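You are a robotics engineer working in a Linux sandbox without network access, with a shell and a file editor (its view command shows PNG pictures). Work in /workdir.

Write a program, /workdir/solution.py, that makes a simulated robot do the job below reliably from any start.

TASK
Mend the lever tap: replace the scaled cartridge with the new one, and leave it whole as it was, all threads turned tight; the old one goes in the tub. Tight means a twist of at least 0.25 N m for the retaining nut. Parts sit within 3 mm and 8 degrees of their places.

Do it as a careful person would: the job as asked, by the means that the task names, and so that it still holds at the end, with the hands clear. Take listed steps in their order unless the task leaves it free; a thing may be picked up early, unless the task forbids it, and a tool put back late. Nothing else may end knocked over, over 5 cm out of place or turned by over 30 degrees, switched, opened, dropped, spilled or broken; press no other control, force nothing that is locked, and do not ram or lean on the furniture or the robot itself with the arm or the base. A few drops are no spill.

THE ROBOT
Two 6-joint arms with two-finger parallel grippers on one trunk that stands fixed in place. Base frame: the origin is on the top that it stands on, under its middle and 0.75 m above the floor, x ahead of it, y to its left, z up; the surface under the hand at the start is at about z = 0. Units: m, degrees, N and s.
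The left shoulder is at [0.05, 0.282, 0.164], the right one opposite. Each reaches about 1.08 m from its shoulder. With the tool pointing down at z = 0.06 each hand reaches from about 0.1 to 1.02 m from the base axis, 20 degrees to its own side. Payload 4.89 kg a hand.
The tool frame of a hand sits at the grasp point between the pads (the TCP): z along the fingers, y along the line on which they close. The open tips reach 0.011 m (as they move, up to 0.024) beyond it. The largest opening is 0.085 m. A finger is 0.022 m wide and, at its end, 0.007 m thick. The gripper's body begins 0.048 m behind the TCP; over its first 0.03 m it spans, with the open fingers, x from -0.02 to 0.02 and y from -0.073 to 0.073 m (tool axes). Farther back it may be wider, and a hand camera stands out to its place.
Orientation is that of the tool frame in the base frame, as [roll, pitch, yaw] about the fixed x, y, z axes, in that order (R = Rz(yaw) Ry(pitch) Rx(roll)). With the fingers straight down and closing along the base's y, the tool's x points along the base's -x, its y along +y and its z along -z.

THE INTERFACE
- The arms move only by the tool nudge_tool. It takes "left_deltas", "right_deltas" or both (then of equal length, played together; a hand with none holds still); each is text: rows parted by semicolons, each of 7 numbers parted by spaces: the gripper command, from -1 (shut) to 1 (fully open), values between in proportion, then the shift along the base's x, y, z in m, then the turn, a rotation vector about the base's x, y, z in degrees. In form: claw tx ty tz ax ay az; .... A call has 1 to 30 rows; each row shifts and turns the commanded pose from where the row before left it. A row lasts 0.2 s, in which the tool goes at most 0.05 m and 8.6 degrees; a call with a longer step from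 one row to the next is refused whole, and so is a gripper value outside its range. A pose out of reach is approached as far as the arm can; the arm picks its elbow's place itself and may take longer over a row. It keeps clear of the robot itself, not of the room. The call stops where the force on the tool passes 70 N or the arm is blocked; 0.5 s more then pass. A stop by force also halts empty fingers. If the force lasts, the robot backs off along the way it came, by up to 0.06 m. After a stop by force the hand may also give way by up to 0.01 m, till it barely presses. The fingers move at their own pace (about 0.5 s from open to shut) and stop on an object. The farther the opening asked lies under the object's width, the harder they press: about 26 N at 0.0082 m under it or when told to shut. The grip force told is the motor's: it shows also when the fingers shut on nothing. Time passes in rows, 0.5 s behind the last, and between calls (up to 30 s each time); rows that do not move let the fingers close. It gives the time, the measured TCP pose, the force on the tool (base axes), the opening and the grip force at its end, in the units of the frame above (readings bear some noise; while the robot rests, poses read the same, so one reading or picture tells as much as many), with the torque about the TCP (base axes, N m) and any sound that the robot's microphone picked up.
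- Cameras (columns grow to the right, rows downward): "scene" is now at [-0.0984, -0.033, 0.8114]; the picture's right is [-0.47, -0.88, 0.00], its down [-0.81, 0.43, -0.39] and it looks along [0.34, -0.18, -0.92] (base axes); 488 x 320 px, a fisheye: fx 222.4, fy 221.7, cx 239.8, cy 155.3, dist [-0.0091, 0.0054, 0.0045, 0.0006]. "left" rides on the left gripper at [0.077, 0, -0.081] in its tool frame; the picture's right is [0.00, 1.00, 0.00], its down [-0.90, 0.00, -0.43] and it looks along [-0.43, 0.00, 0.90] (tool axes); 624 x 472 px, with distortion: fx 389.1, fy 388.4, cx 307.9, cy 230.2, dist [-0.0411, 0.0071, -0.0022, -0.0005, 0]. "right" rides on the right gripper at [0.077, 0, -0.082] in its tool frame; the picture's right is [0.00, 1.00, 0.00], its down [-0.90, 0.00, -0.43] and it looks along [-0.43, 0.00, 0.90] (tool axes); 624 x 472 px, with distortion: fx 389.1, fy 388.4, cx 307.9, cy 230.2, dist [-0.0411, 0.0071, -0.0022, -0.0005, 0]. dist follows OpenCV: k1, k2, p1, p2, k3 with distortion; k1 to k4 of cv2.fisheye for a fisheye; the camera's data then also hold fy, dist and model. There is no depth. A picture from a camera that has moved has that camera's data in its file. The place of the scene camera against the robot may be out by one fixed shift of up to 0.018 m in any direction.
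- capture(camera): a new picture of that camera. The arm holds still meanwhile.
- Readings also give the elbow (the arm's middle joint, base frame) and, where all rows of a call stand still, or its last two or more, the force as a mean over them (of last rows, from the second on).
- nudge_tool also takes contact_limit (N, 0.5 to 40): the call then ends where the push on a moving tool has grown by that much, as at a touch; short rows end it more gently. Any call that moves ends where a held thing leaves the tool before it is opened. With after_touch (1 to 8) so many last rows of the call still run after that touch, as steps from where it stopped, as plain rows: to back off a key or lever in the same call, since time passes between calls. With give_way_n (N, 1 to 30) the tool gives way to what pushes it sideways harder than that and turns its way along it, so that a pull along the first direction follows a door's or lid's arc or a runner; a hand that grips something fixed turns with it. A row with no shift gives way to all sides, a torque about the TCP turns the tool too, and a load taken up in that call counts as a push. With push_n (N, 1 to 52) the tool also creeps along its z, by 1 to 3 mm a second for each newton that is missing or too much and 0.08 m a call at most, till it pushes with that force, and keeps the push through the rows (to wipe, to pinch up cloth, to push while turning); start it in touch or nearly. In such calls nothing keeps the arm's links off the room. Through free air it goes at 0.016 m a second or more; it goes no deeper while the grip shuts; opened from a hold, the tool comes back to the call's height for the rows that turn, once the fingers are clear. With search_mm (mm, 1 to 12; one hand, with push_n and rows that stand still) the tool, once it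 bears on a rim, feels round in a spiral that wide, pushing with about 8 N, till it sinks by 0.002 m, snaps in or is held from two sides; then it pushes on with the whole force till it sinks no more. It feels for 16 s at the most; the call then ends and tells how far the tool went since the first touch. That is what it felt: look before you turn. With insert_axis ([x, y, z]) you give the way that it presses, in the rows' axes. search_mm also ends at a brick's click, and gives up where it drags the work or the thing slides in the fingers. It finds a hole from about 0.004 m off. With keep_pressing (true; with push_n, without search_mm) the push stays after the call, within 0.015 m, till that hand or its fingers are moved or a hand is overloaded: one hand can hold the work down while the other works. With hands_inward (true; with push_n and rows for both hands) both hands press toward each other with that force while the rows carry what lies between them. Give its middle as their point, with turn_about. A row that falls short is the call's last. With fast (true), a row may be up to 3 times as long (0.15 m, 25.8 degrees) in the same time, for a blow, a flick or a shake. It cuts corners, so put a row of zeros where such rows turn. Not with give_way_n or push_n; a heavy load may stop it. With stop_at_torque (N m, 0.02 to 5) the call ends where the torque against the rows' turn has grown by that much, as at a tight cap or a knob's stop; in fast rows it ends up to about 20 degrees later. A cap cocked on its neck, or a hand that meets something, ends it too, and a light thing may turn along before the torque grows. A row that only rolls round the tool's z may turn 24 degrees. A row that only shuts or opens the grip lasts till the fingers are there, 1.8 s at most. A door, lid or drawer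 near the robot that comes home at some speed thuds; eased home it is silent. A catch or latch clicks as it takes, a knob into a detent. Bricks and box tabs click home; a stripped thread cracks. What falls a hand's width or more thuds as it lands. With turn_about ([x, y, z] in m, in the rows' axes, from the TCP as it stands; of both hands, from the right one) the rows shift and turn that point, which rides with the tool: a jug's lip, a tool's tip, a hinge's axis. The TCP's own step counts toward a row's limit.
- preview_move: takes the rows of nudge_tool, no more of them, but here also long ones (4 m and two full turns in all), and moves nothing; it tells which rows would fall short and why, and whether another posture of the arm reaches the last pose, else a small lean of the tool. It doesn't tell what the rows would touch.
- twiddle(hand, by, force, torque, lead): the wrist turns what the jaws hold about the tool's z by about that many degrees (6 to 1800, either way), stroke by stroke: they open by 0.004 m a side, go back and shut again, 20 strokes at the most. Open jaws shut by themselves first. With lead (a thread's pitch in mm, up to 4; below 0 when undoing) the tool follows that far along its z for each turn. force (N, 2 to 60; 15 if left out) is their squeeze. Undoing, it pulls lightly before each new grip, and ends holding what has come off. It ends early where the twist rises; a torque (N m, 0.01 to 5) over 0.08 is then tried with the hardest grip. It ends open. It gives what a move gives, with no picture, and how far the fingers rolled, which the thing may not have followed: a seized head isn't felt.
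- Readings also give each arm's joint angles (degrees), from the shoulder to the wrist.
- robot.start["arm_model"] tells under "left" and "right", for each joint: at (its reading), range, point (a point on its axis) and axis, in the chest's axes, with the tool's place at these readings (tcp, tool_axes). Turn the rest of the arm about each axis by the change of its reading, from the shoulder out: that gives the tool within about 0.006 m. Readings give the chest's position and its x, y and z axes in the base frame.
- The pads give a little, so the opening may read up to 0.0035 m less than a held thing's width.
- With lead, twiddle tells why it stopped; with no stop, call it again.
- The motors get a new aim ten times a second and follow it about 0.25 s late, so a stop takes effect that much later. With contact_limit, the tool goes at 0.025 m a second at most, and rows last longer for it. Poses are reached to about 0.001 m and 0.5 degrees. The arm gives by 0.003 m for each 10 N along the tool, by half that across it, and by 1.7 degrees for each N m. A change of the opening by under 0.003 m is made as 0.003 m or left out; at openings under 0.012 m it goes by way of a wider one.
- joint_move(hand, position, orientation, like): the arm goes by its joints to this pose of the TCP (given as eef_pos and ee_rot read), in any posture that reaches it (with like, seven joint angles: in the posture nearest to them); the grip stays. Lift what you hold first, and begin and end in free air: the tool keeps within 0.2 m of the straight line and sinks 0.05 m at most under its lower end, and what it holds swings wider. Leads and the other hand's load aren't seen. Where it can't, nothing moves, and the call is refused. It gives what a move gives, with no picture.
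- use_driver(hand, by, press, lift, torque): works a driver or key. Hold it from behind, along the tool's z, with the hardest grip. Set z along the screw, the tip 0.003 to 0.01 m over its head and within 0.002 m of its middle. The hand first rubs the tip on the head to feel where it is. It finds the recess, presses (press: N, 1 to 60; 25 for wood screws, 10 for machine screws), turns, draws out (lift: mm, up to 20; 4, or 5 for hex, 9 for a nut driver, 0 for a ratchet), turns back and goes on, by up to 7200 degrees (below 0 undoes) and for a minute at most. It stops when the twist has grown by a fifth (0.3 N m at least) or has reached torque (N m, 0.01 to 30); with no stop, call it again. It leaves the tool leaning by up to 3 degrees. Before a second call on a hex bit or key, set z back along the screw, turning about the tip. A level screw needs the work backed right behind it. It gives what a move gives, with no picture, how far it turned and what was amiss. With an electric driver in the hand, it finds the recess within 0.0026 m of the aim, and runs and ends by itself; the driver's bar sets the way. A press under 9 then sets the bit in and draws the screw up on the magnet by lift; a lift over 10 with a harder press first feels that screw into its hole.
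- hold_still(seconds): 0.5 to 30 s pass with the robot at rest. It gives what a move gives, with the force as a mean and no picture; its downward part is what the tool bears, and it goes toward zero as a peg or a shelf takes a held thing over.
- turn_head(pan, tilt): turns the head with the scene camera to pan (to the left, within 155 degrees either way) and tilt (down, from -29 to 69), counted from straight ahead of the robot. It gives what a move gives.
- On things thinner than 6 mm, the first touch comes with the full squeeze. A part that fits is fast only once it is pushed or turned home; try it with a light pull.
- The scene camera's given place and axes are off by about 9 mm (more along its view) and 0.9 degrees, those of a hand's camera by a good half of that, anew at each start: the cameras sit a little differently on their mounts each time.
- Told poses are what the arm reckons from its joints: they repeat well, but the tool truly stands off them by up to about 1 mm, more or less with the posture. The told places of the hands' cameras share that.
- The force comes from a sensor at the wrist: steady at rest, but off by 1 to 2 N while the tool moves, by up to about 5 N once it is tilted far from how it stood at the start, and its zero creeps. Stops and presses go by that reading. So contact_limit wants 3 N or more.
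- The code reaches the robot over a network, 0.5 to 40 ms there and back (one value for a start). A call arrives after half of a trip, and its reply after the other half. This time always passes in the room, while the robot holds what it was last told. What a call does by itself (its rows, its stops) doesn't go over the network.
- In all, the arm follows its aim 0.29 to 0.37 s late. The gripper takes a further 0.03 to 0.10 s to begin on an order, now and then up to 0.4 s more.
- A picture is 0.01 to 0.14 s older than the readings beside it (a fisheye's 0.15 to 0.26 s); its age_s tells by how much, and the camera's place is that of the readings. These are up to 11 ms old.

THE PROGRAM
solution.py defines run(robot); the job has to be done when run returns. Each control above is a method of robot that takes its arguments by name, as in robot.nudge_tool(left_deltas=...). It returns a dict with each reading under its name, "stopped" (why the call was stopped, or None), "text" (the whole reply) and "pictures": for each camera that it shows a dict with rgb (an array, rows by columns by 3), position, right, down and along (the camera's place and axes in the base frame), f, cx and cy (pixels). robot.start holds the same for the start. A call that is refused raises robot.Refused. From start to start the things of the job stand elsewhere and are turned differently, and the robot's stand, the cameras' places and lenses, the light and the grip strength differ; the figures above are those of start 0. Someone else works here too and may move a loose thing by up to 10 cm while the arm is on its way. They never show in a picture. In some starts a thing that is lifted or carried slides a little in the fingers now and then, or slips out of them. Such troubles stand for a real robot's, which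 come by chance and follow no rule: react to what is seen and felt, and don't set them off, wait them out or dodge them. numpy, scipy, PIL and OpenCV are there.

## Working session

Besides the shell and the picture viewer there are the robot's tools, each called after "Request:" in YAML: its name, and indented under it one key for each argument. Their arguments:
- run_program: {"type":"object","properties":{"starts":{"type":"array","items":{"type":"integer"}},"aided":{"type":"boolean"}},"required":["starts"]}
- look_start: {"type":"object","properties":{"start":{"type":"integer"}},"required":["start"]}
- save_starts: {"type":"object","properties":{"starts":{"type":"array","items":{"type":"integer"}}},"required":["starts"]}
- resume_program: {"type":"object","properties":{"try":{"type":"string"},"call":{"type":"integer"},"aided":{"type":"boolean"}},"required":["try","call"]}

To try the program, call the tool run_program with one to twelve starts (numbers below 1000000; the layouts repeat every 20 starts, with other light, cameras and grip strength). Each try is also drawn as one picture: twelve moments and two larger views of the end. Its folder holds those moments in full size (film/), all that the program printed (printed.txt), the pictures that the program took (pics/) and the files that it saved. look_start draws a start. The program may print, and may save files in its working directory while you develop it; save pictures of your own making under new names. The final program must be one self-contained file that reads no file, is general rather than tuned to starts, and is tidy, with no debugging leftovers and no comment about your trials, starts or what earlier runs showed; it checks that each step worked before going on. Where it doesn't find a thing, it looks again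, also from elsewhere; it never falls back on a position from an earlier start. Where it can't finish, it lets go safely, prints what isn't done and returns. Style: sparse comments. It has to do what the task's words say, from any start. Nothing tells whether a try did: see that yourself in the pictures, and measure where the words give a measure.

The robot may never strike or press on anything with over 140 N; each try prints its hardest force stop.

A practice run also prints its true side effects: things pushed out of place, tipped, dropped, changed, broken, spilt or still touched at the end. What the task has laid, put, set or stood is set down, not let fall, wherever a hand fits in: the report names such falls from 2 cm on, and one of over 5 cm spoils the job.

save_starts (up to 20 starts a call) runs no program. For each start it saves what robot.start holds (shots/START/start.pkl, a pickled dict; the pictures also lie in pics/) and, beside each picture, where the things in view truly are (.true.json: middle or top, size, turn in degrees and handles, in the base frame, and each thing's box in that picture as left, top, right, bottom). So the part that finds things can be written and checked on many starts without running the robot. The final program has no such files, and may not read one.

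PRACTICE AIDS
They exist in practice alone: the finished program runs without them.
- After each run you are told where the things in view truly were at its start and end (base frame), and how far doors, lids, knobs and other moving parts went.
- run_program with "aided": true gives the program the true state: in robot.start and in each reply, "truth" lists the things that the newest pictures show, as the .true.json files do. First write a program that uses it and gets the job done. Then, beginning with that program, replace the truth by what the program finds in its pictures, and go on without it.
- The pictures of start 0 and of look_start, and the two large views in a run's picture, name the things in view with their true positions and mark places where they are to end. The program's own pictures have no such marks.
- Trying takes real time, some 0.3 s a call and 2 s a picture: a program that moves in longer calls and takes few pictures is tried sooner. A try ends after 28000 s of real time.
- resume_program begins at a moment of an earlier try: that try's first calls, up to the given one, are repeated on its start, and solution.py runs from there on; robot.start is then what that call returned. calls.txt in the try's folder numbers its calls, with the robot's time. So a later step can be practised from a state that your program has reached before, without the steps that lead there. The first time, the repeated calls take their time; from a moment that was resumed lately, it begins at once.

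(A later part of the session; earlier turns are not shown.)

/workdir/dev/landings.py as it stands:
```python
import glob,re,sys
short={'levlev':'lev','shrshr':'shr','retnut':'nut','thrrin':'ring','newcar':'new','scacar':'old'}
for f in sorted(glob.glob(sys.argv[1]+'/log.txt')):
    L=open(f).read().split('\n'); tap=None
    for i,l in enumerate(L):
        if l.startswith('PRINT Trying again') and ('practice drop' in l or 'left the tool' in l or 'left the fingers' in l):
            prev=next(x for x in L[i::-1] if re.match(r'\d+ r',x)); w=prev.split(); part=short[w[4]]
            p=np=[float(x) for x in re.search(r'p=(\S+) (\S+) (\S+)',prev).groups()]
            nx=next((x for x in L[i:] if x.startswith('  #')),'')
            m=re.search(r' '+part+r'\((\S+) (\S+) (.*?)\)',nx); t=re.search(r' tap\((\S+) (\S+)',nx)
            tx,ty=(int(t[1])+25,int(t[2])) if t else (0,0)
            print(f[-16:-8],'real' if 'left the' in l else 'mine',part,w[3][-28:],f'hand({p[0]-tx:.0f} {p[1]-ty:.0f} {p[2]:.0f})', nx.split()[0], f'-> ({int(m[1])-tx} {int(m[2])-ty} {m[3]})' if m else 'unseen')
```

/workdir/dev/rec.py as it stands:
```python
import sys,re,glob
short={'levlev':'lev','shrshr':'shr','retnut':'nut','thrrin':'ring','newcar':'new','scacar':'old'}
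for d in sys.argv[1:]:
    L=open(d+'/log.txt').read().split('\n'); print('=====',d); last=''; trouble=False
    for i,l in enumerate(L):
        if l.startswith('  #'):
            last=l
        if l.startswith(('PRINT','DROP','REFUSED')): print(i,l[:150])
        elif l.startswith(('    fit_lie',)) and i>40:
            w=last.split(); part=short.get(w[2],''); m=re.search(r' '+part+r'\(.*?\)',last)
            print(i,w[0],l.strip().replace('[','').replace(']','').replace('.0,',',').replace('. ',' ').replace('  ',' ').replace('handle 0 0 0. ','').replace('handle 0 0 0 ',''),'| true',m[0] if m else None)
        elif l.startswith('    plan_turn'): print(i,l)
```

Request:
run_program:
  starts: [166,167,168,169,170,171,172,173,174,175,176,177]
  aided: true

```text
start 166: the program ran to its end; ended at 626 s after 432 calls; force stops 0; side effects: none; picture: runs/022_start166/film.png
truly, at the start (base frame, m): new cartridge middle [0.136, 0.17, 0.041], turned 124.0 degrees; shroud middle [0.21, 0.02, 0.094], turned -90.0 degrees; tap lever middle [0.179, 0.02, 0.124], turned -90.0 degrees; scrap tray top [0.17, -0.145, 0.009], turned -90.0 degrees; blue cold water paddle middle [0.4, 0.348, 0.2], turned to -0.0 degrees (shut 0.0, open 20.0); red hot water paddle middle [0.404, 0.451, 0.2], turned to -0.0 degrees (shut 0.0, open 20.0); water dispenser middle [0.54, 0.397, 0.193], turned -92.0 degrees; leaflet middle [0.527, -0.238, 0.133], turned -88.0 degrees; lever tap middle [0.185, 0.02, 0.048], turned -90.0 degrees; grey and yellow cloth middle [0.523, 0.123, 0.011], its own corners [[0.441, 0.19, 0.003], [0.392, 0.195, 0.003], [0.5, 0.228, 0.003], [0.432, 0.155, 0.008]], 32% lying open; drip tray grille middle [0.432, 0.402, 0.028],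 turned -92.0 degrees; lever tap kit board middle [0.235, 0.02, 0.003], turned -90.0 degrees; drip tray middle [0.432, 0.402, 0.019], turned -92.0 degrees
truly, at the end (base frame, m): shroud middle [0.21, 0.02, 0.094], turned -90.0 degrees; tap lever middle [0.18, 0.02, 0.124], turned -90.0 degrees; scaled cartridge middle [0.176, -0.122, 0.045], turned -90.0 degrees; scrap tray top [0.17, -0.145, 0.009], turned -90.0 degrees; lever tap middle [0.186, 0.02, 0.048], turned -90.0 degrees; lever tap kit board middle [0.235, 0.02, 0.003], turned -90.0 degrees; tub middle [0.17, -0.145, 0.02], turned -90.0 degrees; blue cold water paddle middle [0.4, 0.348, 0.2], turned to -0.0 degrees (shut 0.0, open 20.0); grey and yellow cloth middle [0.523, 0.123, 0.011], its own corners [[0.441, 0.19, 0.003], [0.392, 0.195, 0.003], [0.5, 0.228, 0.003], [0.432, 0.155, 0.008]], 32% lying open
truly, parts that move: blue cold water paddle turns from 0 (shut) to 20 (open) degrees: -0 at the start, -0 to -0 on the way, -0 at the end; red hot water paddle turns from 0 (shut) to 20 (open) degrees: -0 at the start, -0 to -0 on the way, -0 at the end
Trying again: practice drop
Trying again: practice drop
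Trying again: practice drop
The tap is mended and the scaled cartridge is in the tub.

start 167: the program ran to its end; ended at 473 s after 315 calls; force stops 0; side effects: none; picture: runs/022_start167/film.png
truly, at the start (base frame, m): new cartridge middle [0.134, 0.159, 0.041], turned 82.0 degrees; shroud middle [0.21, 0.02, 0.094], turned -90.0 degrees; tap lever middle [0.179, 0.02, 0.124], turned -90.0 degrees; scrap tray top [0.17, -0.145, 0.009], turned -90.0 degrees; blue cold water paddle middle [0.4, 0.348, 0.2], turned to -0.0 degrees (shut 0.0, open 20.0); bottle seat middle [0.563, 0.396, 0.353], turned -92.0 degrees; water dispenser middle [0.54, 0.397, 0.193], turned -92.0 degrees; red hot water paddle middle [0.404, 0.451, 0.2], turned to -0.0 degrees (shut 0.0, open 20.0); leaflet middle [0.553, -0.184, 0.133], turned -94.0 degrees; grey and yellow cloth middle [0.523, 0.123, 0.011], its own corners [[0.441, 0.19, 0.003], [0.392, 0.195, 0.003], [0.5, 0.228, 0.003], [0.432, 0.155, 0.008]], 32% lying open; drip tray grille middle [0.432, 0.402, 0.028], turned -92.0 degrees; drip tray middle [0.432, 0.402, 0.019], turned -92.0 degrees
truly, at the end (base frame, m): new cartridge middle [0.134, 0.159, 0.041], turned 81.0 degrees; shroud middle [0.21, 0.02, 0.094], turned -90.0 degrees; tap lever middle [0.335, -0.044, 0.022], turned -27.0 degrees; scaled cartridge middle [0.208, 0.02, 0.089], turned -90.0 degrees; scrap tray top [0.17, -0.145, 0.009], turned -90.0 degrees; lever tap middle [0.185, 0.02, 0.048], turned -90.0 degrees; lever tap kit board middle [0.235, 0.02, 0.003], turned -90.0 degrees; tub middle [0.17, -0.145, 0.02], turned -90.0 degrees; blue cold water paddle middle [0.4, 0.348, 0.2], turned to -0.0 degrees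 (shut 0.0, open 20.0); grey and yellow cloth middle [0.523, 0.123, 0.011], its own corners [[0.441, 0.19, 0.003], [0.392, 0.195, 0.003], [0.5, 0.228, 0.003], [0.432, 0.155, 0.008]], 32% lying open; leaflet middle [0.553, -0.184, 0.133], turned -94.0 degrees
truly, parts that move: blue cold water paddle turns from 0 (shut) to 20 (open) degrees: -0 at the start, -0 to -0 on the way, -0 at the end; red hot water paddle turns from 0 (shut) to 20 (open) degrees: -0 at the start, -0 to -0 on the way, -0 at the end
Trying again: practice drop
Trying again: the fingers missed their hold
Trying again: the lever is not to be found
Trying again: the fingers missed their hold
Trying again: the lever is not to be found
Stopped: the lever is not to be found. Not done: take off the lever, take off the shroud, take off the retaining nut, take off the thrust ring, put the scaled cartridge in the tub, fit the new cartridge, fit the thrust ring, fit the retaining nut, fit the shroud, fit the lever.

start 168: the program ran to its end; ended at 678 s after 478 calls; force stops 0; side effects: none; picture: runs/022_start168/film.png
truly, at the start (base frame, m): new cartridge middle [0.262, 0.184, 0.041], turned -46.0 degrees; shroud middle [0.26, 0.02, 0.094], turned -90.0 degrees; tap lever middle [0.229, 0.02, 0.124], turned -90.0 degrees; scrap tray top [0.22, -0.145, 0.009], turned -90.0 degrees; dry dropping middle [0.503, 0.297, 0.386], turned -90.0 degrees; bottle seat middle [0.613, 0.396, 0.353], turned -92.0 degrees; blue cold water paddle middle [0.45, 0.348, 0.2], turned to -0.0 degrees (shut 0.0, open 20.0); water dispenser middle [0.59, 0.397, 0.193], turned -92.0 degrees; red hot water paddle middle [0.454, 0.451, 0.2], turned to -0.0 degrees (shut 0.0, open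 20.0); leaflet middle [0.573, -0.258, 0.133], turned -85.0 degrees; drip tray grille middle [0.482, 0.401, 0.028], turned -92.0 degrees; drip tray middle [0.482, 0.401, 0.019], turned -92.0 degrees; grey and yellow cloth middle [0.573, 0.123, 0.011], its own corners [[0.491, 0.19, 0.003], [0.442, 0.195, 0.003], [0.55, 0.228, 0.003], [0.482, 0.155, 0.008]], 32% lying open
truly, at the end (base frame, m): shroud middle [0.26, 0.02, 0.094], turned -90.0 degrees; tap lever middle [0.229, 0.021, 0.124], turned -91.0 degrees; scaled cartridge middle [0.228, -0.123, 0.045], turned -90.0 degrees; scrap tray top [0.22, -0.145, 0.009], turned -90.0 degrees; lever tap middle [0.235, 0.02, 0.048], turned -90.0 degrees; lever tap kit board middle [0.285, 0.02, 0.003], turned -90.0 degrees; dry dropping middle [0.503, 0.297, 0.386], turned -90.0 degrees; tub middle [0.22, -0.145, 0.02], turned -90.0 degrees; blue cold water paddle middle [0.45, 0.348, 0.2], turned to -0.0 degrees (shut 0.0, open 20.0); grey and yellow cloth middle [0.573, 0.123, 0.011], its own corners [[0.491, 0.19, 0.003], [0.442, 0.195, 0.003], [0.55, 0.228, 0.003], [0.482, 0.155, 0.008]], 32% lying open
truly, parts that move: blue cold water paddle turns from 0 (shut) to 20 (open) degrees: -0 at the start, -0 to -0 on the way, -0 at the end; red hot water paddle turns from 0 (shut) to 20 (open) degrees: -0 at the start, -0 to -0 on the way, -0 at the end
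Trying again: practice drop
Trying again: practice drop
Trying again: practice drop
Trying again: practice drop
The tap is mended and the scaled cartridge is in the tub.

start 169: the program ran to its end; ended at 900 s after 622 calls; force stops 0; side effects: none; picture: runs/022_start169/film.png
truly, at the start (base frame, m): new cartridge middle [0.278, 0.13, 0.041], turned 142.0 degrees; shroud middle [0.26, 0.02, 0.094], turned -90.0 degrees; tap lever middle [0.229, 0.02, 0.124], turned -90.0 degrees; scrap tray top [0.22, -0.145, 0.009], turned -90.0 degrees; blue cold water paddle middle [0.45, 0.348, 0.2], turned to -0.0 degrees (shut 0.0, open 20.0); leaflet middle [0.547, -0.234, 0.133], turned -96.0 degrees; red hot water paddle middle [0.454, 0.451, 0.2], turned to -0.0 degrees (shut 0.0, open 20.0); water dispenser middle [0.59, 0.397, 0.193], turned -92.0 degrees; drip tray grille middle [0.482, 0.401, 0.028], turned -92.0 degrees; drip tray middle [0.482, 0.401, 0.019], turned -92.0 degrees; grey and yellow cloth middle [0.573, 0.123, 0.011], its own corners [[0.491, 0.19, 0.003], [0.442, 0.195, 0.003], [0.55, 0.228, 0.003], [0.482, 0.155, 0.008]], 32% lying open; lever tap middle [0.236, 0.02, 0.048], turned -90.0 degrees; lever tap kit board middle [0.285, 0.02, 0.003], turned -90.0 degrees; dispenser cord middle [0.68, -0.277, -0.073]; tub middle [0.22, -0.145, 0.02], turned -90.0 degrees
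truly, at the end (base frame, m): new cartridge middle [0.258, 0.021, 0.089], turned -91.0 degrees; shroud middle [0.26, 0.02, 0.094], turned -101.0 degrees; tap lever middle [0.23, 0.021, 0.124], turned -90.0 degrees; scaled cartridge middle [0.226, -0.121, 0.045], turned -141.0 degrees; scrap tray top [0.22, -0.145, 0.009], turned -90.0 degrees; lever tap middle [0.236, 0.02, 0.048], turned -90.0 degrees; lever tap kit board middle [0.285, 0.02, 0.003], turned -90.0 degrees; tub middle [0.22, -0.145, 0.02], turned -90.0 degrees; blue cold water paddle middle [0.45, 0.348, 0.2], turned to -0.0 degrees (shut 0.0, open 20.0); leaflet middle [0.547, -0.234, 0.133], turned -96.0 degrees; grey and yellow cloth middle [0.573, 0.123, 0.011], its own corners [[0.491, 0.19, 0.003], [0.442, 0.195, 0.003], [0.55, 0.228, 0.003], [0.482, 0.155, 0.008]], 32% lying open
truly, parts that move: blue cold water paddle turns from 0 (shut) to 20 (open) degrees: -0 at the start, -0 to -0 on the way, -0 at the end; red hot water paddle turns from 0 (shut) to 20 (open) degrees: -0 at the start, -0 to -0 on the way, -0 at the end
Trying again: practice drop
Trying again: practice drop
Trying again: practice drop
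Trying again: practice drop
Trying again: practice drop
Trying again: practice drop
The tap is mended and the scaled cartridge is in the tub.

start 170: the program ran to its end; ended at 217 s after 168 calls; force stops 0; side effects: none; picture: runs/022_start170/film.png
truly, at the start (base frame, m): new cartridge middle [0.194, 0.156, 0.041], turned -77.0 degrees; shroud middle [0.26, 0.02, 0.094], turned -90.0 degrees; tap lever middle [0.229, 0.02, 0.124], turned -90.0 degrees; scrap tray top [0.22, -0.145, 0.009], turned -90.0 degrees; blue cold water paddle middle [0.45, 0.348, 0.2], turned to -0.0 degrees (shut 0.0, open 20.0); red hot water paddle middle [0.454, 0.451, 0.2], turned to -0.0 degrees (shut 0.0, open 20.0); water dispenser middle [0.59, 0.397, 0.193], turned -92.0 degrees; drip tray grille middle [0.482, 0.402, 0.028], turned -92.0 degrees; drip tray middle [0.482, 0.402, 0.019], turned -92.0 degrees; grey and yellow cloth middle [0.573, 0.123, 0.011], its own corners [[0.491, 0.19, 0.003], [0.442, 0.195, 0.003], [0.55, 0.228, 0.003], [0.482, 0.155, 0.008]], 32% lying open; leaflet middle [0.56, -0.29, 0.133], turned -100.0 degrees; lever tap middle [0.235, 0.02, 0.048], turned -90.0 degrees; lever tap kit board middle [0.285, 0.02, 0.003], turned -90.0 degrees
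truly, at the end (base frame, m): new cartridge middle [0.194, 0.156, 0.041], turned -77.0 degrees; shroud middle [0.26, 0.02, 0.094], turned -90.0 degrees; tap lever middle [0.298, -0.116, 0.016], turned -176.0 degrees; scaled cartridge middle [0.258, 0.02, 0.089], turned -90.0 degrees; scrap tray top [0.22, -0.145, 0.009], turned -90.0 degrees; lever tap middle [0.235, 0.02, 0.048], turned -90.0 degrees; lever tap kit board middle [0.285, 0.02, 0.003], turned -90.0 degrees; tub middle [0.22, -0.145, 0.02], turned -90.0 degrees; blue cold water paddle middle [0.45, 0.348, 0.2], turned to -0.0 degrees (shut 0.0, open 20.0); grey and yellow cloth middle [0.573, 0.123, 0.011], its own corners [[0.491, 0.19, 0.003], [0.442, 0.195, 0.003], [0.55, 0.228, 0.003], [0.482, 0.155, 0.008]], 32% lying open
truly, parts that move: blue cold water paddle turns from 0 (shut) to 20 (open) degrees: -0 at the start, -0 to -0 on the way, -0 at the end; red hot water paddle turns from 0 (shut) to 20 (open) degrees: -0 at the start, -0 to -0 on the way, -0 at the end
Trying again: practice drop
Trying again: the fingers do not fit round the lever
Trying again: the fingers do not fit round the lever
Trying again: the fingers do not fit round the lever
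Trying again: the fingers do not fit round the lever
Stopped: the fingers do not fit round the lever. Not done: take off the lever, take off the shroud, take off the retaining nut, take off the thrust ring, put the scaled cartridge in the tub, fit the new cartridge, fit the thrust ring, fit the retaining nut, fit the shroud, fit the lever.

start 171: the program ran to its end; ended at 538 s after 378 calls; force stops 0; side effects: none; picture: runs/022_start171/film.png
truly, at the start (base frame, m): new cartridge middle [0.258, 0.123, 0.041], turned -17.0 degrees; shroud middle [0.26, -0.03, 0.094], turned -90.0 degrees; tap lever middle [0.229, -0.03, 0.124], turned -90.0 degrees; scrap tray top [0.22, -0.195, 0.009], turned -90.0 degrees; leaflet middle [0.597, -0.286, 0.133], turned -86.0 degrees; blue cold water paddle middle [0.45, 0.298, 0.2], turned to -0.0 degrees (shut 0.0, open 20.0); bottle seat middle [0.613, 0.346, 0.353], turned -92.0 degrees; water dispenser middle [0.59, 0.347, 0.193], turned -92.0 degrees; red hot water paddle middle [0.454, 0.401, 0.2], turned to -0.0 degrees (shut 0.0, open 20.0); grey and yellow cloth middle [0.573, 0.073, 0.011], its own corners [[0.491, 0.14, 0.003], [0.442, 0.145, 0.003], [0.55, 0.178, 0.003], [0.482, 0.105, 0.008]], 32% lying open; dispenser cord middle [0.68, -0.327, -0.073]; drip tray grille middle [0.482, 0.351, 0.028], turned -92.0 degrees; lever tap middle [0.235, -0.03, 0.048], turned -90.0 degrees; lever tap kit board middle [0.285, -0.03, 0.003], turned -90.0 degrees; drip tray middle [0.482, 0.351, 0.019], turned -92.0 degrees
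truly, at the end (base frame, m): shroud middle [0.26, -0.03, 0.094], turned -91.0 degrees; tap lever middle [0.23, -0.03, 0.124], turned -90.0 degrees; scaled cartridge middle [0.224, -0.172, 0.045], turned -87.0 degrees; scrap tray top [0.22, -0.195, 0.009], turned -90.0 degrees; lever tap middle [0.236, -0.029, 0.048], turned -90.0 degrees; lever tap kit board middle [0.285, -0.03, 0.003], turned -90.0 degrees; tub middle [0.22, -0.195, 0.02], turned -90.0 degrees; blue cold water paddle middle [0.45, 0.298, 0.2], turned to -0.0 degrees (shut 0.0, open 20.0); grey and yellow cloth middle [0.573, 0.073, 0.011], its own corners [[0.491, 0.14, 0.003], [0.442, 0.145, 0.003], [0.55, 0.178, 0.003], [0.482, 0.105, 0.008]], 32% lying open
truly, parts that move: blue cold water paddle turns from 0 (shut) to 20 (open) degrees: -0 at the start, -0 to -0 on the way, -0 at the end; red hot water paddle turns from 0 (shut) to 20 (open) degrees: -0 at the start, -0 to -0 on the way, -0 at the end
Trying again: practice drop
The tap is mended and the scaled cartridge is in the tub.

start 172: the program ran to its end; ended at 689 s after 472 calls; force stops 0; side effects: none; picture: runs/022_start172/film.png
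truly, at the start (base frame, m): new cartridge middle [0.206, 0.126, 0.041], turned 174.0 degrees; shroud middle [0.26, 0.02, 0.094], turned -90.0 degrees; tap lever middle [0.229, 0.02, 0.124], turned -90.0 degrees; scrap tray top [0.22, -0.145, 0.009], turned -90.0 degrees; blue cold water paddle middle [0.45, 0.348, 0.2], turned to -0.0 degrees (shut 0.0, open 20.0); bottle seat middle [0.613, 0.396, 0.353], turned -92.0 degrees; leaflet middle [0.549, -0.208, 0.133], turned -96.0 degrees; red hot water paddle middle [0.454, 0.451, 0.2], turned to -0.0 degrees (shut 0.0, open 20.0); water dispenser middle [0.59, 0.397, 0.193], turned -92.0 degrees; grey and yellow cloth middle [0.573, 0.123, 0.011], its own corners [[0.491, 0.19, 0.003], [0.442, 0.195, 0.003], [0.55, 0.228, 0.003], [0.482, 0.155, 0.008]], 32% lying open; drip tray grille middle [0.482, 0.402, 0.028], turned -92.0 degrees; drip tray middle [0.482, 0.402, 0.019], turned -92.0 degrees; lever tap middle [0.235, 0.02, 0.048], turned -90.0 degrees; lever tap kit board middle [0.285, 0.02, 0.003], turned -90.0 degrees
truly, at the end (base frame, m): shroud middle [0.26, 0.02, 0.094], turned -90.0 degrees; tap lever middle [0.23, 0.021, 0.124], turned -91.0 degrees; scaled cartridge middle [0.226, -0.123, 0.045], turned -90.0 degrees; scrap tray top [0.22, -0.145, 0.009], turned -90.0 degrees; lever tap middle [0.236, 0.02, 0.048], turned -90.0 degrees; lever tap kit board middle [0.285, 0.02, 0.003], turned -90.0 degrees; tub middle [0.22, -0.145, 0.02], turned -90.0 degrees; blue cold water paddle middle [0.45, 0.348, 0.2], turned to -0.0 degrees (shut 0.0, open 20.0); leaflet middle [0.549, -0.208, 0.133], turned -96.0 degrees; grey and yellow cloth middle [0.573, 0.123, 0.011], its own corners [[0.491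, 0.19, 0.003], [0.442, 0.195, 0.003], [0.55, 0.228, 0.003], [0.482, 0.155, 0.008]], 32% lying open
truly, parts that move: blue cold water paddle turns from 0 (shut) to 20 (open) degrees: -0 at the start, -0 to -0 on the way, -0 at the end; red hot water paddle turns from 0 (shut) to 20 (open) degrees: -0 at the start, -0 to -0 on the way, -0 at the end
Trying again: practice drop
Trying again: practice drop
The tap is mended and the scaled cartridge is in the tub.

start 173: the program ran to its end; ended at 212 s after 168 calls; force stops 0; side effects: none; picture: runs/022_start173/film.png
truly, at the start (base frame, m): new cartridge middle [0.273, 0.16, 0.041], turned -109.0 degrees; shroud middle [0.26, 0.02, 0.094], turned -90.0 degrees; tap lever middle [0.229, 0.02, 0.124], turned -90.0 degrees; scrap tray top [0.22, -0.145, 0.009], turned -90.0 degrees; blue cold water paddle middle [0.45, 0.348, 0.2], turned to -0.0 degrees (shut 0.0, open 20.0); bottle seat middle [0.613, 0.396, 0.353], turned -92.0 degrees; red hot water paddle middle [0.454, 0.451, 0.2], turned to -0.0 degrees (shut 0.0, open 20.0); water dispenser middle [0.59, 0.397, 0.193], turned -92.0 degrees; grey and yellow cloth middle [0.573, 0.123, 0.011], its own corners [[0.491, 0.19, 0.003], [0.442, 0.195, 0.003], [0.55, 0.228, 0.003], [0.482, 0.155, 0.008]], 32% lying open; leaflet middle [0.558, -0.203, 0.133], turned -95.0 degrees; drip tray grille middle [0.482, 0.402, 0.028], turned -92.0 degrees; drip tray middle [0.482, 0.402, 0.019], turned -92.0 degrees; lever tap middle [0.235, 0.02, 0.048], turned -90.0 degrees; lever tap kit board middle [0.285, 0.02, 0.003], turned -90.0 degrees
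truly, at the end (base frame, m): new cartridge middle [0.273, 0.16, 0.041], turned -109.0 degrees; shroud middle [0.26, 0.02, 0.094], turned -90.0 degrees; tap lever middle [0.267, -0.082, 0.023], turned -124.0 degrees; scaled cartridge middle [0.258, 0.02, 0.089], turned -90.0 degrees; scrap tray top [0.219, -0.148, 0.009], turned -90.0 degrees; lever tap middle [0.235, 0.02, 0.048], turned -90.0 degrees; lever tap kit board middle [0.285, 0.02, 0.003], turned -90.0 degrees; tub middle [0.219, -0.148, 0.02], turned -90.0 degrees; blue cold water paddle middle [0.45, 0.348, 0.2], turned to -0.0 degrees (shut 0.0, open 20.0); leaflet middle [0.558, -0.203, 0.133], turned -95.0 degrees; grey and yellow cloth middle [0.573, 0.123, 0.011], its own corners [[0.491, 0.19, 0.003], [0.442, 0.195, 0.003], [0.55, 0.228, 0.003], [0.482, 0.155, 0.008]], 32% lying open
truly, parts that move: blue cold water paddle turns from 0 (shut) to 20 (open) degrees: -0 at the start, -0 to -0 on the way, -0 at the end; red hot water paddle turns from 0 (shut) to 20 (open) degrees: -0 at the start, -0 to -0 on the way, -0 at the end
Trying again: practice drop
Trying again: the fingers do not fit round the lever
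Trying again: the fingers do not fit round the lever
Trying again: the fingers do not fit round the lever
Trying again: the fingers do not fit round the lever
Stopped: the fingers do not fit round the lever. Not done: take off the lever, take off the shroud, take off the retaining nut, take off the thrust ring, put the scaled cartridge in the tub, fit the new cartridge, fit the thrust ring, fit the retaining nut, fit the shroud, fit the lever.

start 174: the program ran to its end; ended at 222 s after 158 calls; force stops 0; side effects: none; picture: runs/022_start174/film.png
truly, at the start (base frame, m): new cartridge middle [0.259, 0.132, 0.041], turned -73.0 degrees; shroud middle [0.26, 0.02, 0.094], turned -90.0 degrees; tap lever middle [0.229, 0.02, 0.124], turned -90.0 degrees; scrap tray top [0.22, -0.145, 0.009], turned -90.0 degrees; blue cold water paddle middle [0.45, 0.348, 0.2], turned to -0.0 degrees (shut 0.0, open 20.0); leaflet middle [0.583, -0.222, 0.133], turned -78.0 degrees; bottle seat middle [0.613, 0.396, 0.353], turned -92.0 degrees; red hot water paddle middle [0.454, 0.451, 0.2], turned to -0.0 degrees (shut 0.0, open 20.0); water dispenser middle [0.59, 0.397, 0.193], turned -92.0 degrees; drip tray grille middle [0.482, 0.401, 0.028], turned -92.0 degrees; drip tray middle [0.482, 0.401, 0.019], turned -92.0 degrees; grey and yellow cloth middle [0.573, 0.123, 0.011], its own corners [[0.491, 0.19, 0.003], [0.442, 0.195, 0.003], [0.55, 0.228, 0.003], [0.482, 0.155, 0.008]], 32% lying open; lever tap middle [0.236, 0.02, 0.048], turned -90.0 degrees; lever tap kit board middle [0.285, 0.02, 0.003], turned -90.0 degrees
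truly, at the end (base frame, m): new cartridge middle [0.259, 0.132, 0.041], turned -73.0 degrees; shroud middle [0.26, 0.02, 0.094], turned -90.0 degrees; tap lever middle [0.445, -0.075, 0.017], turned 5.0 degrees; scaled cartridge middle [0.258, 0.02, 0.089], turned -90.0 degrees; scrap tray top [0.22, -0.146, 0.009], turned -90.0 degrees; lever tap middle [0.235, 0.02, 0.048], turned -90.0 degrees; lever tap kit board middle [0.285, 0.02, 0.003], turned -90.0 degrees; tub middle [0.22, -0.146, 0.02], turned -90.0 degrees; blue cold water paddle middle [0.45, 0.348, 0.2], turned to -0.0 degrees (shut 0.0, open 20.0); grey and yellow cloth middle [0.573, 0.123, 0.011], its own corners [[0.491, 0.19, 0.003], [0.442, 0.195, 0.003], [0.55, 0.228, 0.003], [0.482, 0.155, 0.008]], 32% lying open
truly, parts that move: blue cold water paddle turns from 0 (shut) to 20 (open) degrees: -0 at the start, -0 to -0 on the way, -0 at the end; red hot water paddle turns from 0 (shut) to 20 (open) degrees: -0 at the start, -0 to -0 on the way, -0 at the end
Trying again: practice drop
Trying again: the fingers do not fit round the lever
Trying again: the fingers do not fit round the lever
Trying again: the fingers do not fit round the lever
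Trying again: the fingers do not fit round the lever
Stopped: the fingers do not fit round the lever. Not done: take off the lever, take off the shroud, take off the retaining nut, take off the thrust ring, put the scaled cartridge in the tub, fit the new cartridge, fit the thrust ring, fit the retaining nut, fit the shroud, fit the lever.

start 175: the program ran to its end; ended at 179 s after 136 calls; force stops 0; side effects: none; picture: runs/022_start175/film.png
truly, at the start (base frame, m): new cartridge middle [0.187, 0.159, 0.041], turned -177.0 degrees; shroud middle [0.26, 0.02, 0.094], turned -90.0 degrees; tap lever middle [0.229, 0.02, 0.124], turned -90.0 degrees; scrap tray top [0.22, -0.145, 0.009], turned -90.0 degrees; blue cold water paddle middle [0.45, 0.348, 0.2], turned to -0.0 degrees (shut 0.0, open 20.0); bottle seat middle [0.613, 0.396, 0.353], turned -92.0 degrees; leaflet middle [0.537, -0.314, 0.133], turned -91.0 degrees; red hot water paddle middle [0.454, 0.451, 0.2], turned to -0.0 degrees (shut 0.0, open 20.0); water dispenser middle [0.59, 0.397, 0.193], turned -92.0 degrees; grey and yellow cloth middle [0.573, 0.123, 0.011], its own corners [[0.491, 0.19, 0.003], [0.442, 0.195, 0.003], [0.55, 0.228, 0.003], [0.482, 0.155, 0.008]], 32% lying open; drip tray grille middle [0.482, 0.401, 0.028], turned -92.0 degrees; drip tray middle [0.482, 0.401, 0.019], turned -92.0 degrees; lever tap middle [0.236, 0.02, 0.048], turned -90.0 degrees; lever tap kit board middle [0.285, 0.02, 0.003], turned -90.0 degrees
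truly, at the end (base frame, m): new cartridge middle [0.187, 0.159, 0.041], turned -177.0 degrees; shroud middle [0.26, 0.02, 0.094], turned -90.0 degrees; tap lever middle [0.226, 0.021, 0.116], turned -91.0 degrees; scrap tray top [0.22, -0.145, 0.009], turned -90.0 degrees; lever tap middle [0.235, 0.02, 0.048], turned -90.0 degrees; lever tap kit board middle [0.285, 0.02, 0.003], turned -90.0 degrees; tub middle [0.22, -0.145, 0.02], turned -90.0 degrees; blue cold water paddle middle [0.45, 0.348, 0.2], turned to -0.0 degrees (shut 0.0, open 20.0); grey and yellow cloth middle [0.573, 0.123, 0.011], its own corners [[0.491, 0.19, 0.003], [0.442, 0.195, 0.003], [0.55, 0.228, 0.003], [0.482, 0.155, 0.008]], 32% lying open
truly, parts that move: blue cold water paddle turns from 0 (shut) to 20 (open) degrees: -0 at the start, -0 to -0 on the way, -0 at the end; red hot water paddle turns from 0 (shut) to 20 (open) degrees: -0 at the start, -0 to -0 on the way, -0 at the end
Trying again: practice drop
Trying again: the fingers do not fit round the lever
Trying again: the fingers met something on the way to the lever
Trying again: the fingers do not fit round the lever
Trying again: the fingers do not fit round the lever
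Stopped: the fingers do not fit round the lever. Not done: take off the lever, take off the shroud, take off the retaining nut, take off the thrust ring, put the scaled cartridge in the tub, fit the new cartridge, fit the thrust ring, fit the retaining nut, fit the shroud, fit the lever.

start 176: the program ran to its end; ended at 696 s after 477 calls; force stops 0; side effects: none; picture: runs/022_start176/film.png
truly, at the start (base frame, m): new cartridge middle [0.182, 0.15, 0.041], turned 108.0 degrees; shroud middle [0.21, 0.02, 0.094], turned -90.0 degrees; tap lever middle [0.179, 0.02, 0.124], turned -90.0 degrees; scrap tray top [0.17, -0.145, 0.009], turned -90.0 degrees; blue cold water paddle middle [0.4, 0.348, 0.2], turned to -0.0 degrees (shut 0.0, open 20.0); bottle seat middle [0.563, 0.396, 0.353], turned -92.0 degrees; leaflet middle [0.516, -0.239, 0.133], turned -83.0 degrees; water dispenser middle [0.54, 0.397, 0.193], turned -92.0 degrees; red hot water paddle middle [0.404, 0.451, 0.2], turned to -0.0 degrees (shut 0.0, open 20.0); grey and yellow cloth middle [0.523, 0.123, 0.011], its own corners [[0.441, 0.19, 0.003], [0.392, 0.195, 0.003], [0.5, 0.228, 0.003], [0.432, 0.155, 0.008]], 32% lying open; drip tray grille middle [0.432, 0.402, 0.028], turned -92.0 degrees; drip tray middle [0.432, 0.402, 0.019], turned -92.0 degrees
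truly, at the end (base frame, m): new cartridge middle [0.209, 0.02, 0.089], turned -90.0 degrees; thrust ring middle [0.225, 0.056, 0.035], turned -114.0 degrees; retaining nut middle [0.314, 0.169, 0.017], turned 119.0 degrees; shroud middle [0.323, -0.105, 0.02], turned -90.0 degrees; tap lever middle [0.295, -0.194, 0.02], turned 90.0 degrees; scaled cartridge middle [0.178, -0.127, 0.045], turned -139.0 degrees; scrap tray top [0.17, -0.149, 0.009], turned -91.0 degrees; lever tap middle [0.185, 0.02, 0.048], turned -90.0 degrees; lever tap kit board middle [0.235, 0.02, 0.003], turned -90.0 degrees; tub middle [0.17, -0.149, 0.02], turned -91.0 degrees; blue cold water paddle middle [0.4, 0.348, 0.2], turned to -0.0 degrees (shut 0.0, open 20.0); grey and yellow cloth middle [0.523, 0.123, 0.011], its own corners [[0.441, 0.19, 0.003], [0.392, 0.195, 0.003], [0.5, 0.228, 0.003], [0.432, 0.155, 0.008]], 32% lying open
truly, parts that move: blue cold water paddle turns from 0 (shut) to 20 (open) degrees: -0 at the start, -0 to -0 on the way, -0 at the end; red hot water paddle turns from 0 (shut) to 20 (open) degrees: -0 at the start, -0 to -0 on the way, -0 at the end
Trying again: practice drop
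Trying again: practice drop
Trying again: practice drop
Trying again: practice drop
Trying again: stopped in row 7 (right hand): the held thing left the tool; the commanded pose is now the measured one
Trying again: the fingers do not fit round the thrust ring
Trying again: the fingers do not fit round the thrust ring
Trying again: the fingers do not fit round the thrust ring
Stopped: the fingers do not fit round the thrust ring. Not done: fit the thrust ring, fit the retaining nut, fit the shroud, fit the lever.

start 177: the program ran to its end; ended at 768 s after 503 calls; force stops 0; side effects: none; picture: runs/022_start177/film.png
truly, at the start (base frame, m): new cartridge middle [0.192, 0.248, 0.041], turned -42.0 degrees; shroud middle [0.21, 0.07, 0.094], turned -90.0 degrees; tap lever middle [0.18, 0.07, 0.124], turned -90.0 degrees; scrap tray top [0.17, -0.095, 0.009], turned -90.0 degrees; blue cold water paddle middle [0.4, 0.398, 0.2], turned to -0.0 degrees (shut 0.0, open 20.0); bottle seat middle [0.563, 0.446, 0.353], turned -92.0 degrees; red hot water paddle middle [0.404, 0.501, 0.2], turned to -0.0 degrees (shut 0.0, open 20.0); water dispenser middle [0.54, 0.447, 0.193], turned -92.0 degrees; leaflet middle [0.539, -0.169, 0.133], turned -93.0 degrees; drip tray grille middle [0.432, 0.451, 0.028], turned -92.0 degrees; drip tray middle [0.432, 0.451, 0.019], turned -92.0 degrees; grey and yellow cloth middle [0.523, 0.173, 0.011], its own corners [[0.441, 0.24, 0.003], [0.392, 0.245, 0.003], [0.5, 0.278, 0.003], [0.432, 0.205, 0.008]], 32% lying open; lever tap middle [0.186, 0.07, 0.048], turned -90.0 degrees
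truly, at the end (base frame, m): shroud middle [0.21, 0.07, 0.094], turned -91.0 degrees; tap lever middle [0.18, 0.07, 0.124], turned -91.0 degrees; scaled cartridge middle [0.171, -0.073, 0.045], turned -89.0 degrees; scrap tray top [0.167, -0.095, 0.009], turned -89.0 degrees; lever tap middle [0.186, 0.07, 0.048], turned -90.0 degrees; lever tap kit board middle [0.235, 0.07, 0.003], turned -90.0 degrees; tub middle [0.167, -0.095, 0.02], turned -89.0 degrees; blue cold water paddle middle [0.4, 0.398, 0.2], turned to -0.0 degrees (shut 0.0, open 20.0); grey and yellow cloth middle [0.523, 0.173, 0.011], its own corners [[0.441, 0.24, 0.003], [0.392, 0.245, 0.003], [0.5, 0.278, 0.003], [0.432, 0.205, 0.008]], 32% lying open
truly, parts that move: blue cold water paddle turns from 0 (shut) to 20 (open) degrees: -0 at the start, -0 to -0 on the way, -0 at the end; red hot water paddle turns from 0 (shut) to 20 (open) degrees: -0 at the start, -0 to -0 on the way, -0 at the end
Trying again: practice drop
Trying again: the fingers met something on the way to the lever
Trying again: practice drop
The tap is mended and the scaled cartridge is in the tub.
```

```bash
cd /workdir; for s in 167 170 173 174 175; do python dev/rec.py runs/022_start$s | head -9 | cut -c1-200; done; python dev/rec.py runs/022_start176 | tail -14 | head -8 | cut -c1-200; python dev/landings.py 'runs/022_start*' | grep lev
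```

```text
===== runs/022_start167
55 DROP ('take_off', 'lever') at [294. -31. 152.]
56 PRINT Trying again: practice drop
75 #21 fit_lie lever at 210 20 109 -> 199.5 21.4 138.7 tilt 151 way 19 handle -0.83 0.42 -0.36 fit 0.31 skin 1, 1, 1 cpu 1.2 | true  lev(337 -41 f-12 y62 T90)
85 #25 fit_lie lever at 322 -27  0 -> 311.9 -23.6 26.2 tilt 95 way -118 handle 0.88 -0.47 -0.03 fit 0.40 skin 1, 1, 1 cpu 1.1 | true  lev(337 -41 f-12 y62 T90)
95 #28 fit_lie lever at 350 -57  0 -> 334.1 -35.8 44.4 tilt 76 way 50 handle 0.24 0.11 -0.96 fit 0.42 skin 1, 1, 1 cpu 0.9 | true  lev(337 -41 f-12 y62 T90)
111 #31 fit_lie lever by dot 308.3 -31.2 25 -> 308.3 -31.2 13.5 tilt 0 way 0 handle 0.81 -0.59 0  | true  lev(337 -41 f-12 y62 T90)
116     plan_turn [306.  -29.6  29.3 145.6 -10. ] width 0.046 end lean -10 end tilt -0
123 PRINT Trying again: the fingers missed their hold
===== runs/022_start170
52 DROP ('take_off', 'lever') at [318. -14. 164.]
53 PRINT Trying again: practice drop
72 #20 fit_lie lever at 260 20 109 -> 258.6 13.2 128.6 tilt 116 way 83 handle -0.68 -0.26 -0.68 fit 0.32 skin 1, 1, 1 cpu 1.0 | true  lev(298 -116 f-4 y-86 T175)
82 #24 fit_lie lever at 295 -92  0 -> 296.3 -86.2 15.5 tilt 172 way -68 handle 0.07 -0.99 0.13 fit 0.61 skin 1, 1, 1 cpu 0.9 | true  lev(298 -116 f-4 y-86 T175)
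84 PRINT Trying again: the fingers do not fit round the lever
101 #30 fit_lie lever at 260 20 109 -> 257.6 13.6 125.6 tilt 117 way 87 handle -0.76 -0.26 -0.59 fit 0.31 skin 1, 1, 1 cpu 0.9 | true  lev(298 -116 f-4 y-86 T175)
111 #34 fit_lie lever at 297 -92  0 -> 295.5 -85.4 17.3 tilt 176 way 157 handle 0.1 -0.99 -0.03 fit 0.60 skin 1, 1, 1 cpu 1.0 | true  lev(298 -116 f-4 y-86 T175)
113 PRINT Trying again: the fingers do not fit round the lever
===== runs/022_start173
52 DROP ('take_off', 'lever') at [318. -15. 164.]
53 PRINT Trying again: practice drop
72 #20 fit_lie lever at 260 19 109 -> 260.3  2.4 147.8 tilt 120 way 61 handle -0.4 -0.34 -0.85 fit 0.30 skin 1, 1, 1 cpu 1.0 | true  lev(267 -82 f-18 y-34 T62)
82 #24 fit_lie lever at 294 -101  0 -> 297.4 -90.6 30.3 tilt 66 way 92 handle -0.92 0.13 -0.36 fit 0.52 skin 1, 1, 1 cpu 1.0 | true  lev(267 -82 f-18 y-34 T62)
84 PRINT Trying again: the fingers do not fit round the lever
101 #30 fit_lie lever at 260 19 109 -> 260.5  3 147 tilt 120 way 61 handle -0.74 -0.04 -0.67 fit 0.31 skin 1, 1, 1 cpu 1.0 | true  lev(267 -82 f-18 y-34 T62)
111 #34 fit_lie lever at 298 -103  0 -> 296.8 -90.8 29.7 tilt 65 way 91 handle -0.98 0.07 -0.17 fit 0.51 skin 1, 1, 1 cpu 1.0 | true  lev(267 -82 f-18 y-34 T62)
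113 PRINT Trying again: the fingers do not fit round the lever
===== runs/022_start174
52 DROP ('take_off', 'lever') at [318. -14. 164.]
53 PRINT Trying again: practice drop
78 #23 fit_lie lever at 430 -53  0 -> 437.5 -47.3 24 tilt 47 way -135 handle 0.35 -0.86 -0.37 fit 0.53 skin 1, 1, 1 cpu 0.9 | true  lev(445 -75 f-26 y95 T46)
79 #23 fit_lie lever by dot 430.3 -53.1 33.6 -> 436.2 -47.2 25.7 tilt 47 way -135 handle 0.38 -0.85 -0.35 | true  lev(445 -75 f-26 y95 T46)
80 PRINT Trying again: the fingers do not fit round the lever
103 #32 fit_lie lever at 430 -53  0 -> 437.4 -46.9 23.4 tilt 44 way -140 handle 0.35 -0.89 -0.29 fit 0.53 skin 1, 1, 1 cpu 0.8 | true  lev(445 -75 f-26 y95 T46)
104 #32 fit_lie lever by dot 430.2 -53.1 33.6 -> 436.2 -48  25.3 tilt 44 way -140 handle 0.34 -0.89 -0.3  | true  lev(445 -75 f-26 y95 T46)
105 PRINT Trying again: the fingers do not fit round the lever
===== runs/022_start175
54 DROP ('take_off', 'lever') at [259.  19. 179.]
55 PRINT Trying again: practice drop
74 #21 fit_lie lever at 249 18 105 -> 255.3 19.1 129.6 tilt 27 way -171 handle -0.89 0.02 -0.45 fit 0.61 skin 1, 1, 1 cpu 0.9 | true  lev(227 20 f79 y0 T28)
75 #21 fit_lie lever by dot 249.3 18.1 139.9 -> 254.5 18.9 129.7 tilt 27 way -171 handle -0.85 0.33 -0.4  | true  lev(227 20 f79 y0 T28)
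76 PRINT Trying again: the fingers do not fit round the lever
93 #27 fit_lie lever at 249 18 105 -> 255.5 19.2 129.2 tilt 26 way -175 handle -0.9  0.01 -0.44 fit 0.60 skin 1, 1, 1 cpu 0.8 | true  lev(227 20 f79 y0 T28)
94 #27 fit_lie lever by dot 249.5 18.2 139.7 -> 254.6 18.7 129.4 tilt 26 way -175 handle -0.86 0.32 -0.41 | true  lev(227 20 f79 y0 T28)
95     plan_turn [197.2  37.8 120.5 166.8 -15. ] width 0.023 end lean 10 end tilt -0
425 #83 fit_lie thrust ring at 255 145  0 -> 248.1 144.9  7.8 tilt 2 way -58 fit 0.77 skin 1, 1, 1 cpu 0.9 | true  ring(249 145 f5 y179)
442 PRINT Trying again: stopped in row 7 (right hand): the held thing left the tool; the commanded pose is now the measured one
461 #91 fit_lie thrust ring at 210 20 97 -> 209.2 20 100 tilt 9 way 54 fit 0.61 skin 0, 0, 0 cpu 1.1 | true  ring(225 56 f17 y-24 T122)
471 #95 fit_lie thrust ring at 191 -212  0 -> 212.4 -186.7  20.4 tilt 86 way -1 fit 0.49 skin 1, 1, 1 cpu 1.1 | true None
473 PRINT Trying again: the fingers do not fit round the thrust ring
490 #101 fit_lie thrust ring at 210 20 97 -> 209.2 20 100 tilt 7 way 76 fit 0.62 skin 0, 0, 0 cpu 1.2 | true  ring(225 56 f17 y-24 T122)
500 #105 fit_lie thrust ring at 191 -212  0 -> 212 -185.9  21.2 tilt 86 way -1 fit 0.48 skin 1, 1, 1 cpu 1.0 | true None
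502 PRINT Trying again: the fingers do not fit round the thrust ring
start166 mine lev avel<carry<put_down<take_off hand(31 -18 178) #16 -> (-42 0 f57 y-3 T57)
start167 mine lev avel<carry<put_down<take_off hand(84 -51 152) #16 -> (127 -61 f-12 y62 T90)
start168 mine lev avel<carry<put_down<take_off hand(58 -34 164) #16 -> (145 -105 f5 y150)
start169 mine lev avel<carry<put_down<take_off hand(31 -18 178) #16 -> (-36 -1 f57 y-3 T58)
start170 mine lev avel<carry<put_down<take_off hand(58 -34 164) #15 -> (38 -136 f-4 y-86 T175)
start171 mine lev avel<carry<put_down<take_off hand(57 -34 165) #16 -> (129 -125 f5 y149)
start172 mine lev avel<carry<put_down<take_off hand(57 -34 164) #16 -> (-128 -62 f-9 y90 T175)
start173 mine lev avel<carry<put_down<take_off hand(58 -35 164) #15 -> (7 -102 f-18 y-34 T62)
start174 mine lev avel<carry<put_down<take_off hand(58 -34 164) #15 -> (185 -95 f-26 y95 T46)
start175 mine lev rise<lift<fetch<take_off hand(-1 -1 179) #16 -> (-33 0 f79 y0 T28)
start176 mine lev avel<carry<put_down<take_off hand(58 -34 165) #16 -> (132 -114 f5 y149)
start177 mine lev avel<carry<put_down<take_off hand(56 -35 164) #16 -> (46 -160 f-4 y-81 T175)
```

```bash
cd /workdir && python dev/mont.py runs/022_start167/02[45]* runs/022_start170/02[23]* runs/022_start173/02[23]* runs/022_start174/02[12]* runs/022_start175/0{19,20}* runs/022_start176/0{90,92}* -c 4 -s 0.7
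```

```text
(no output)
```

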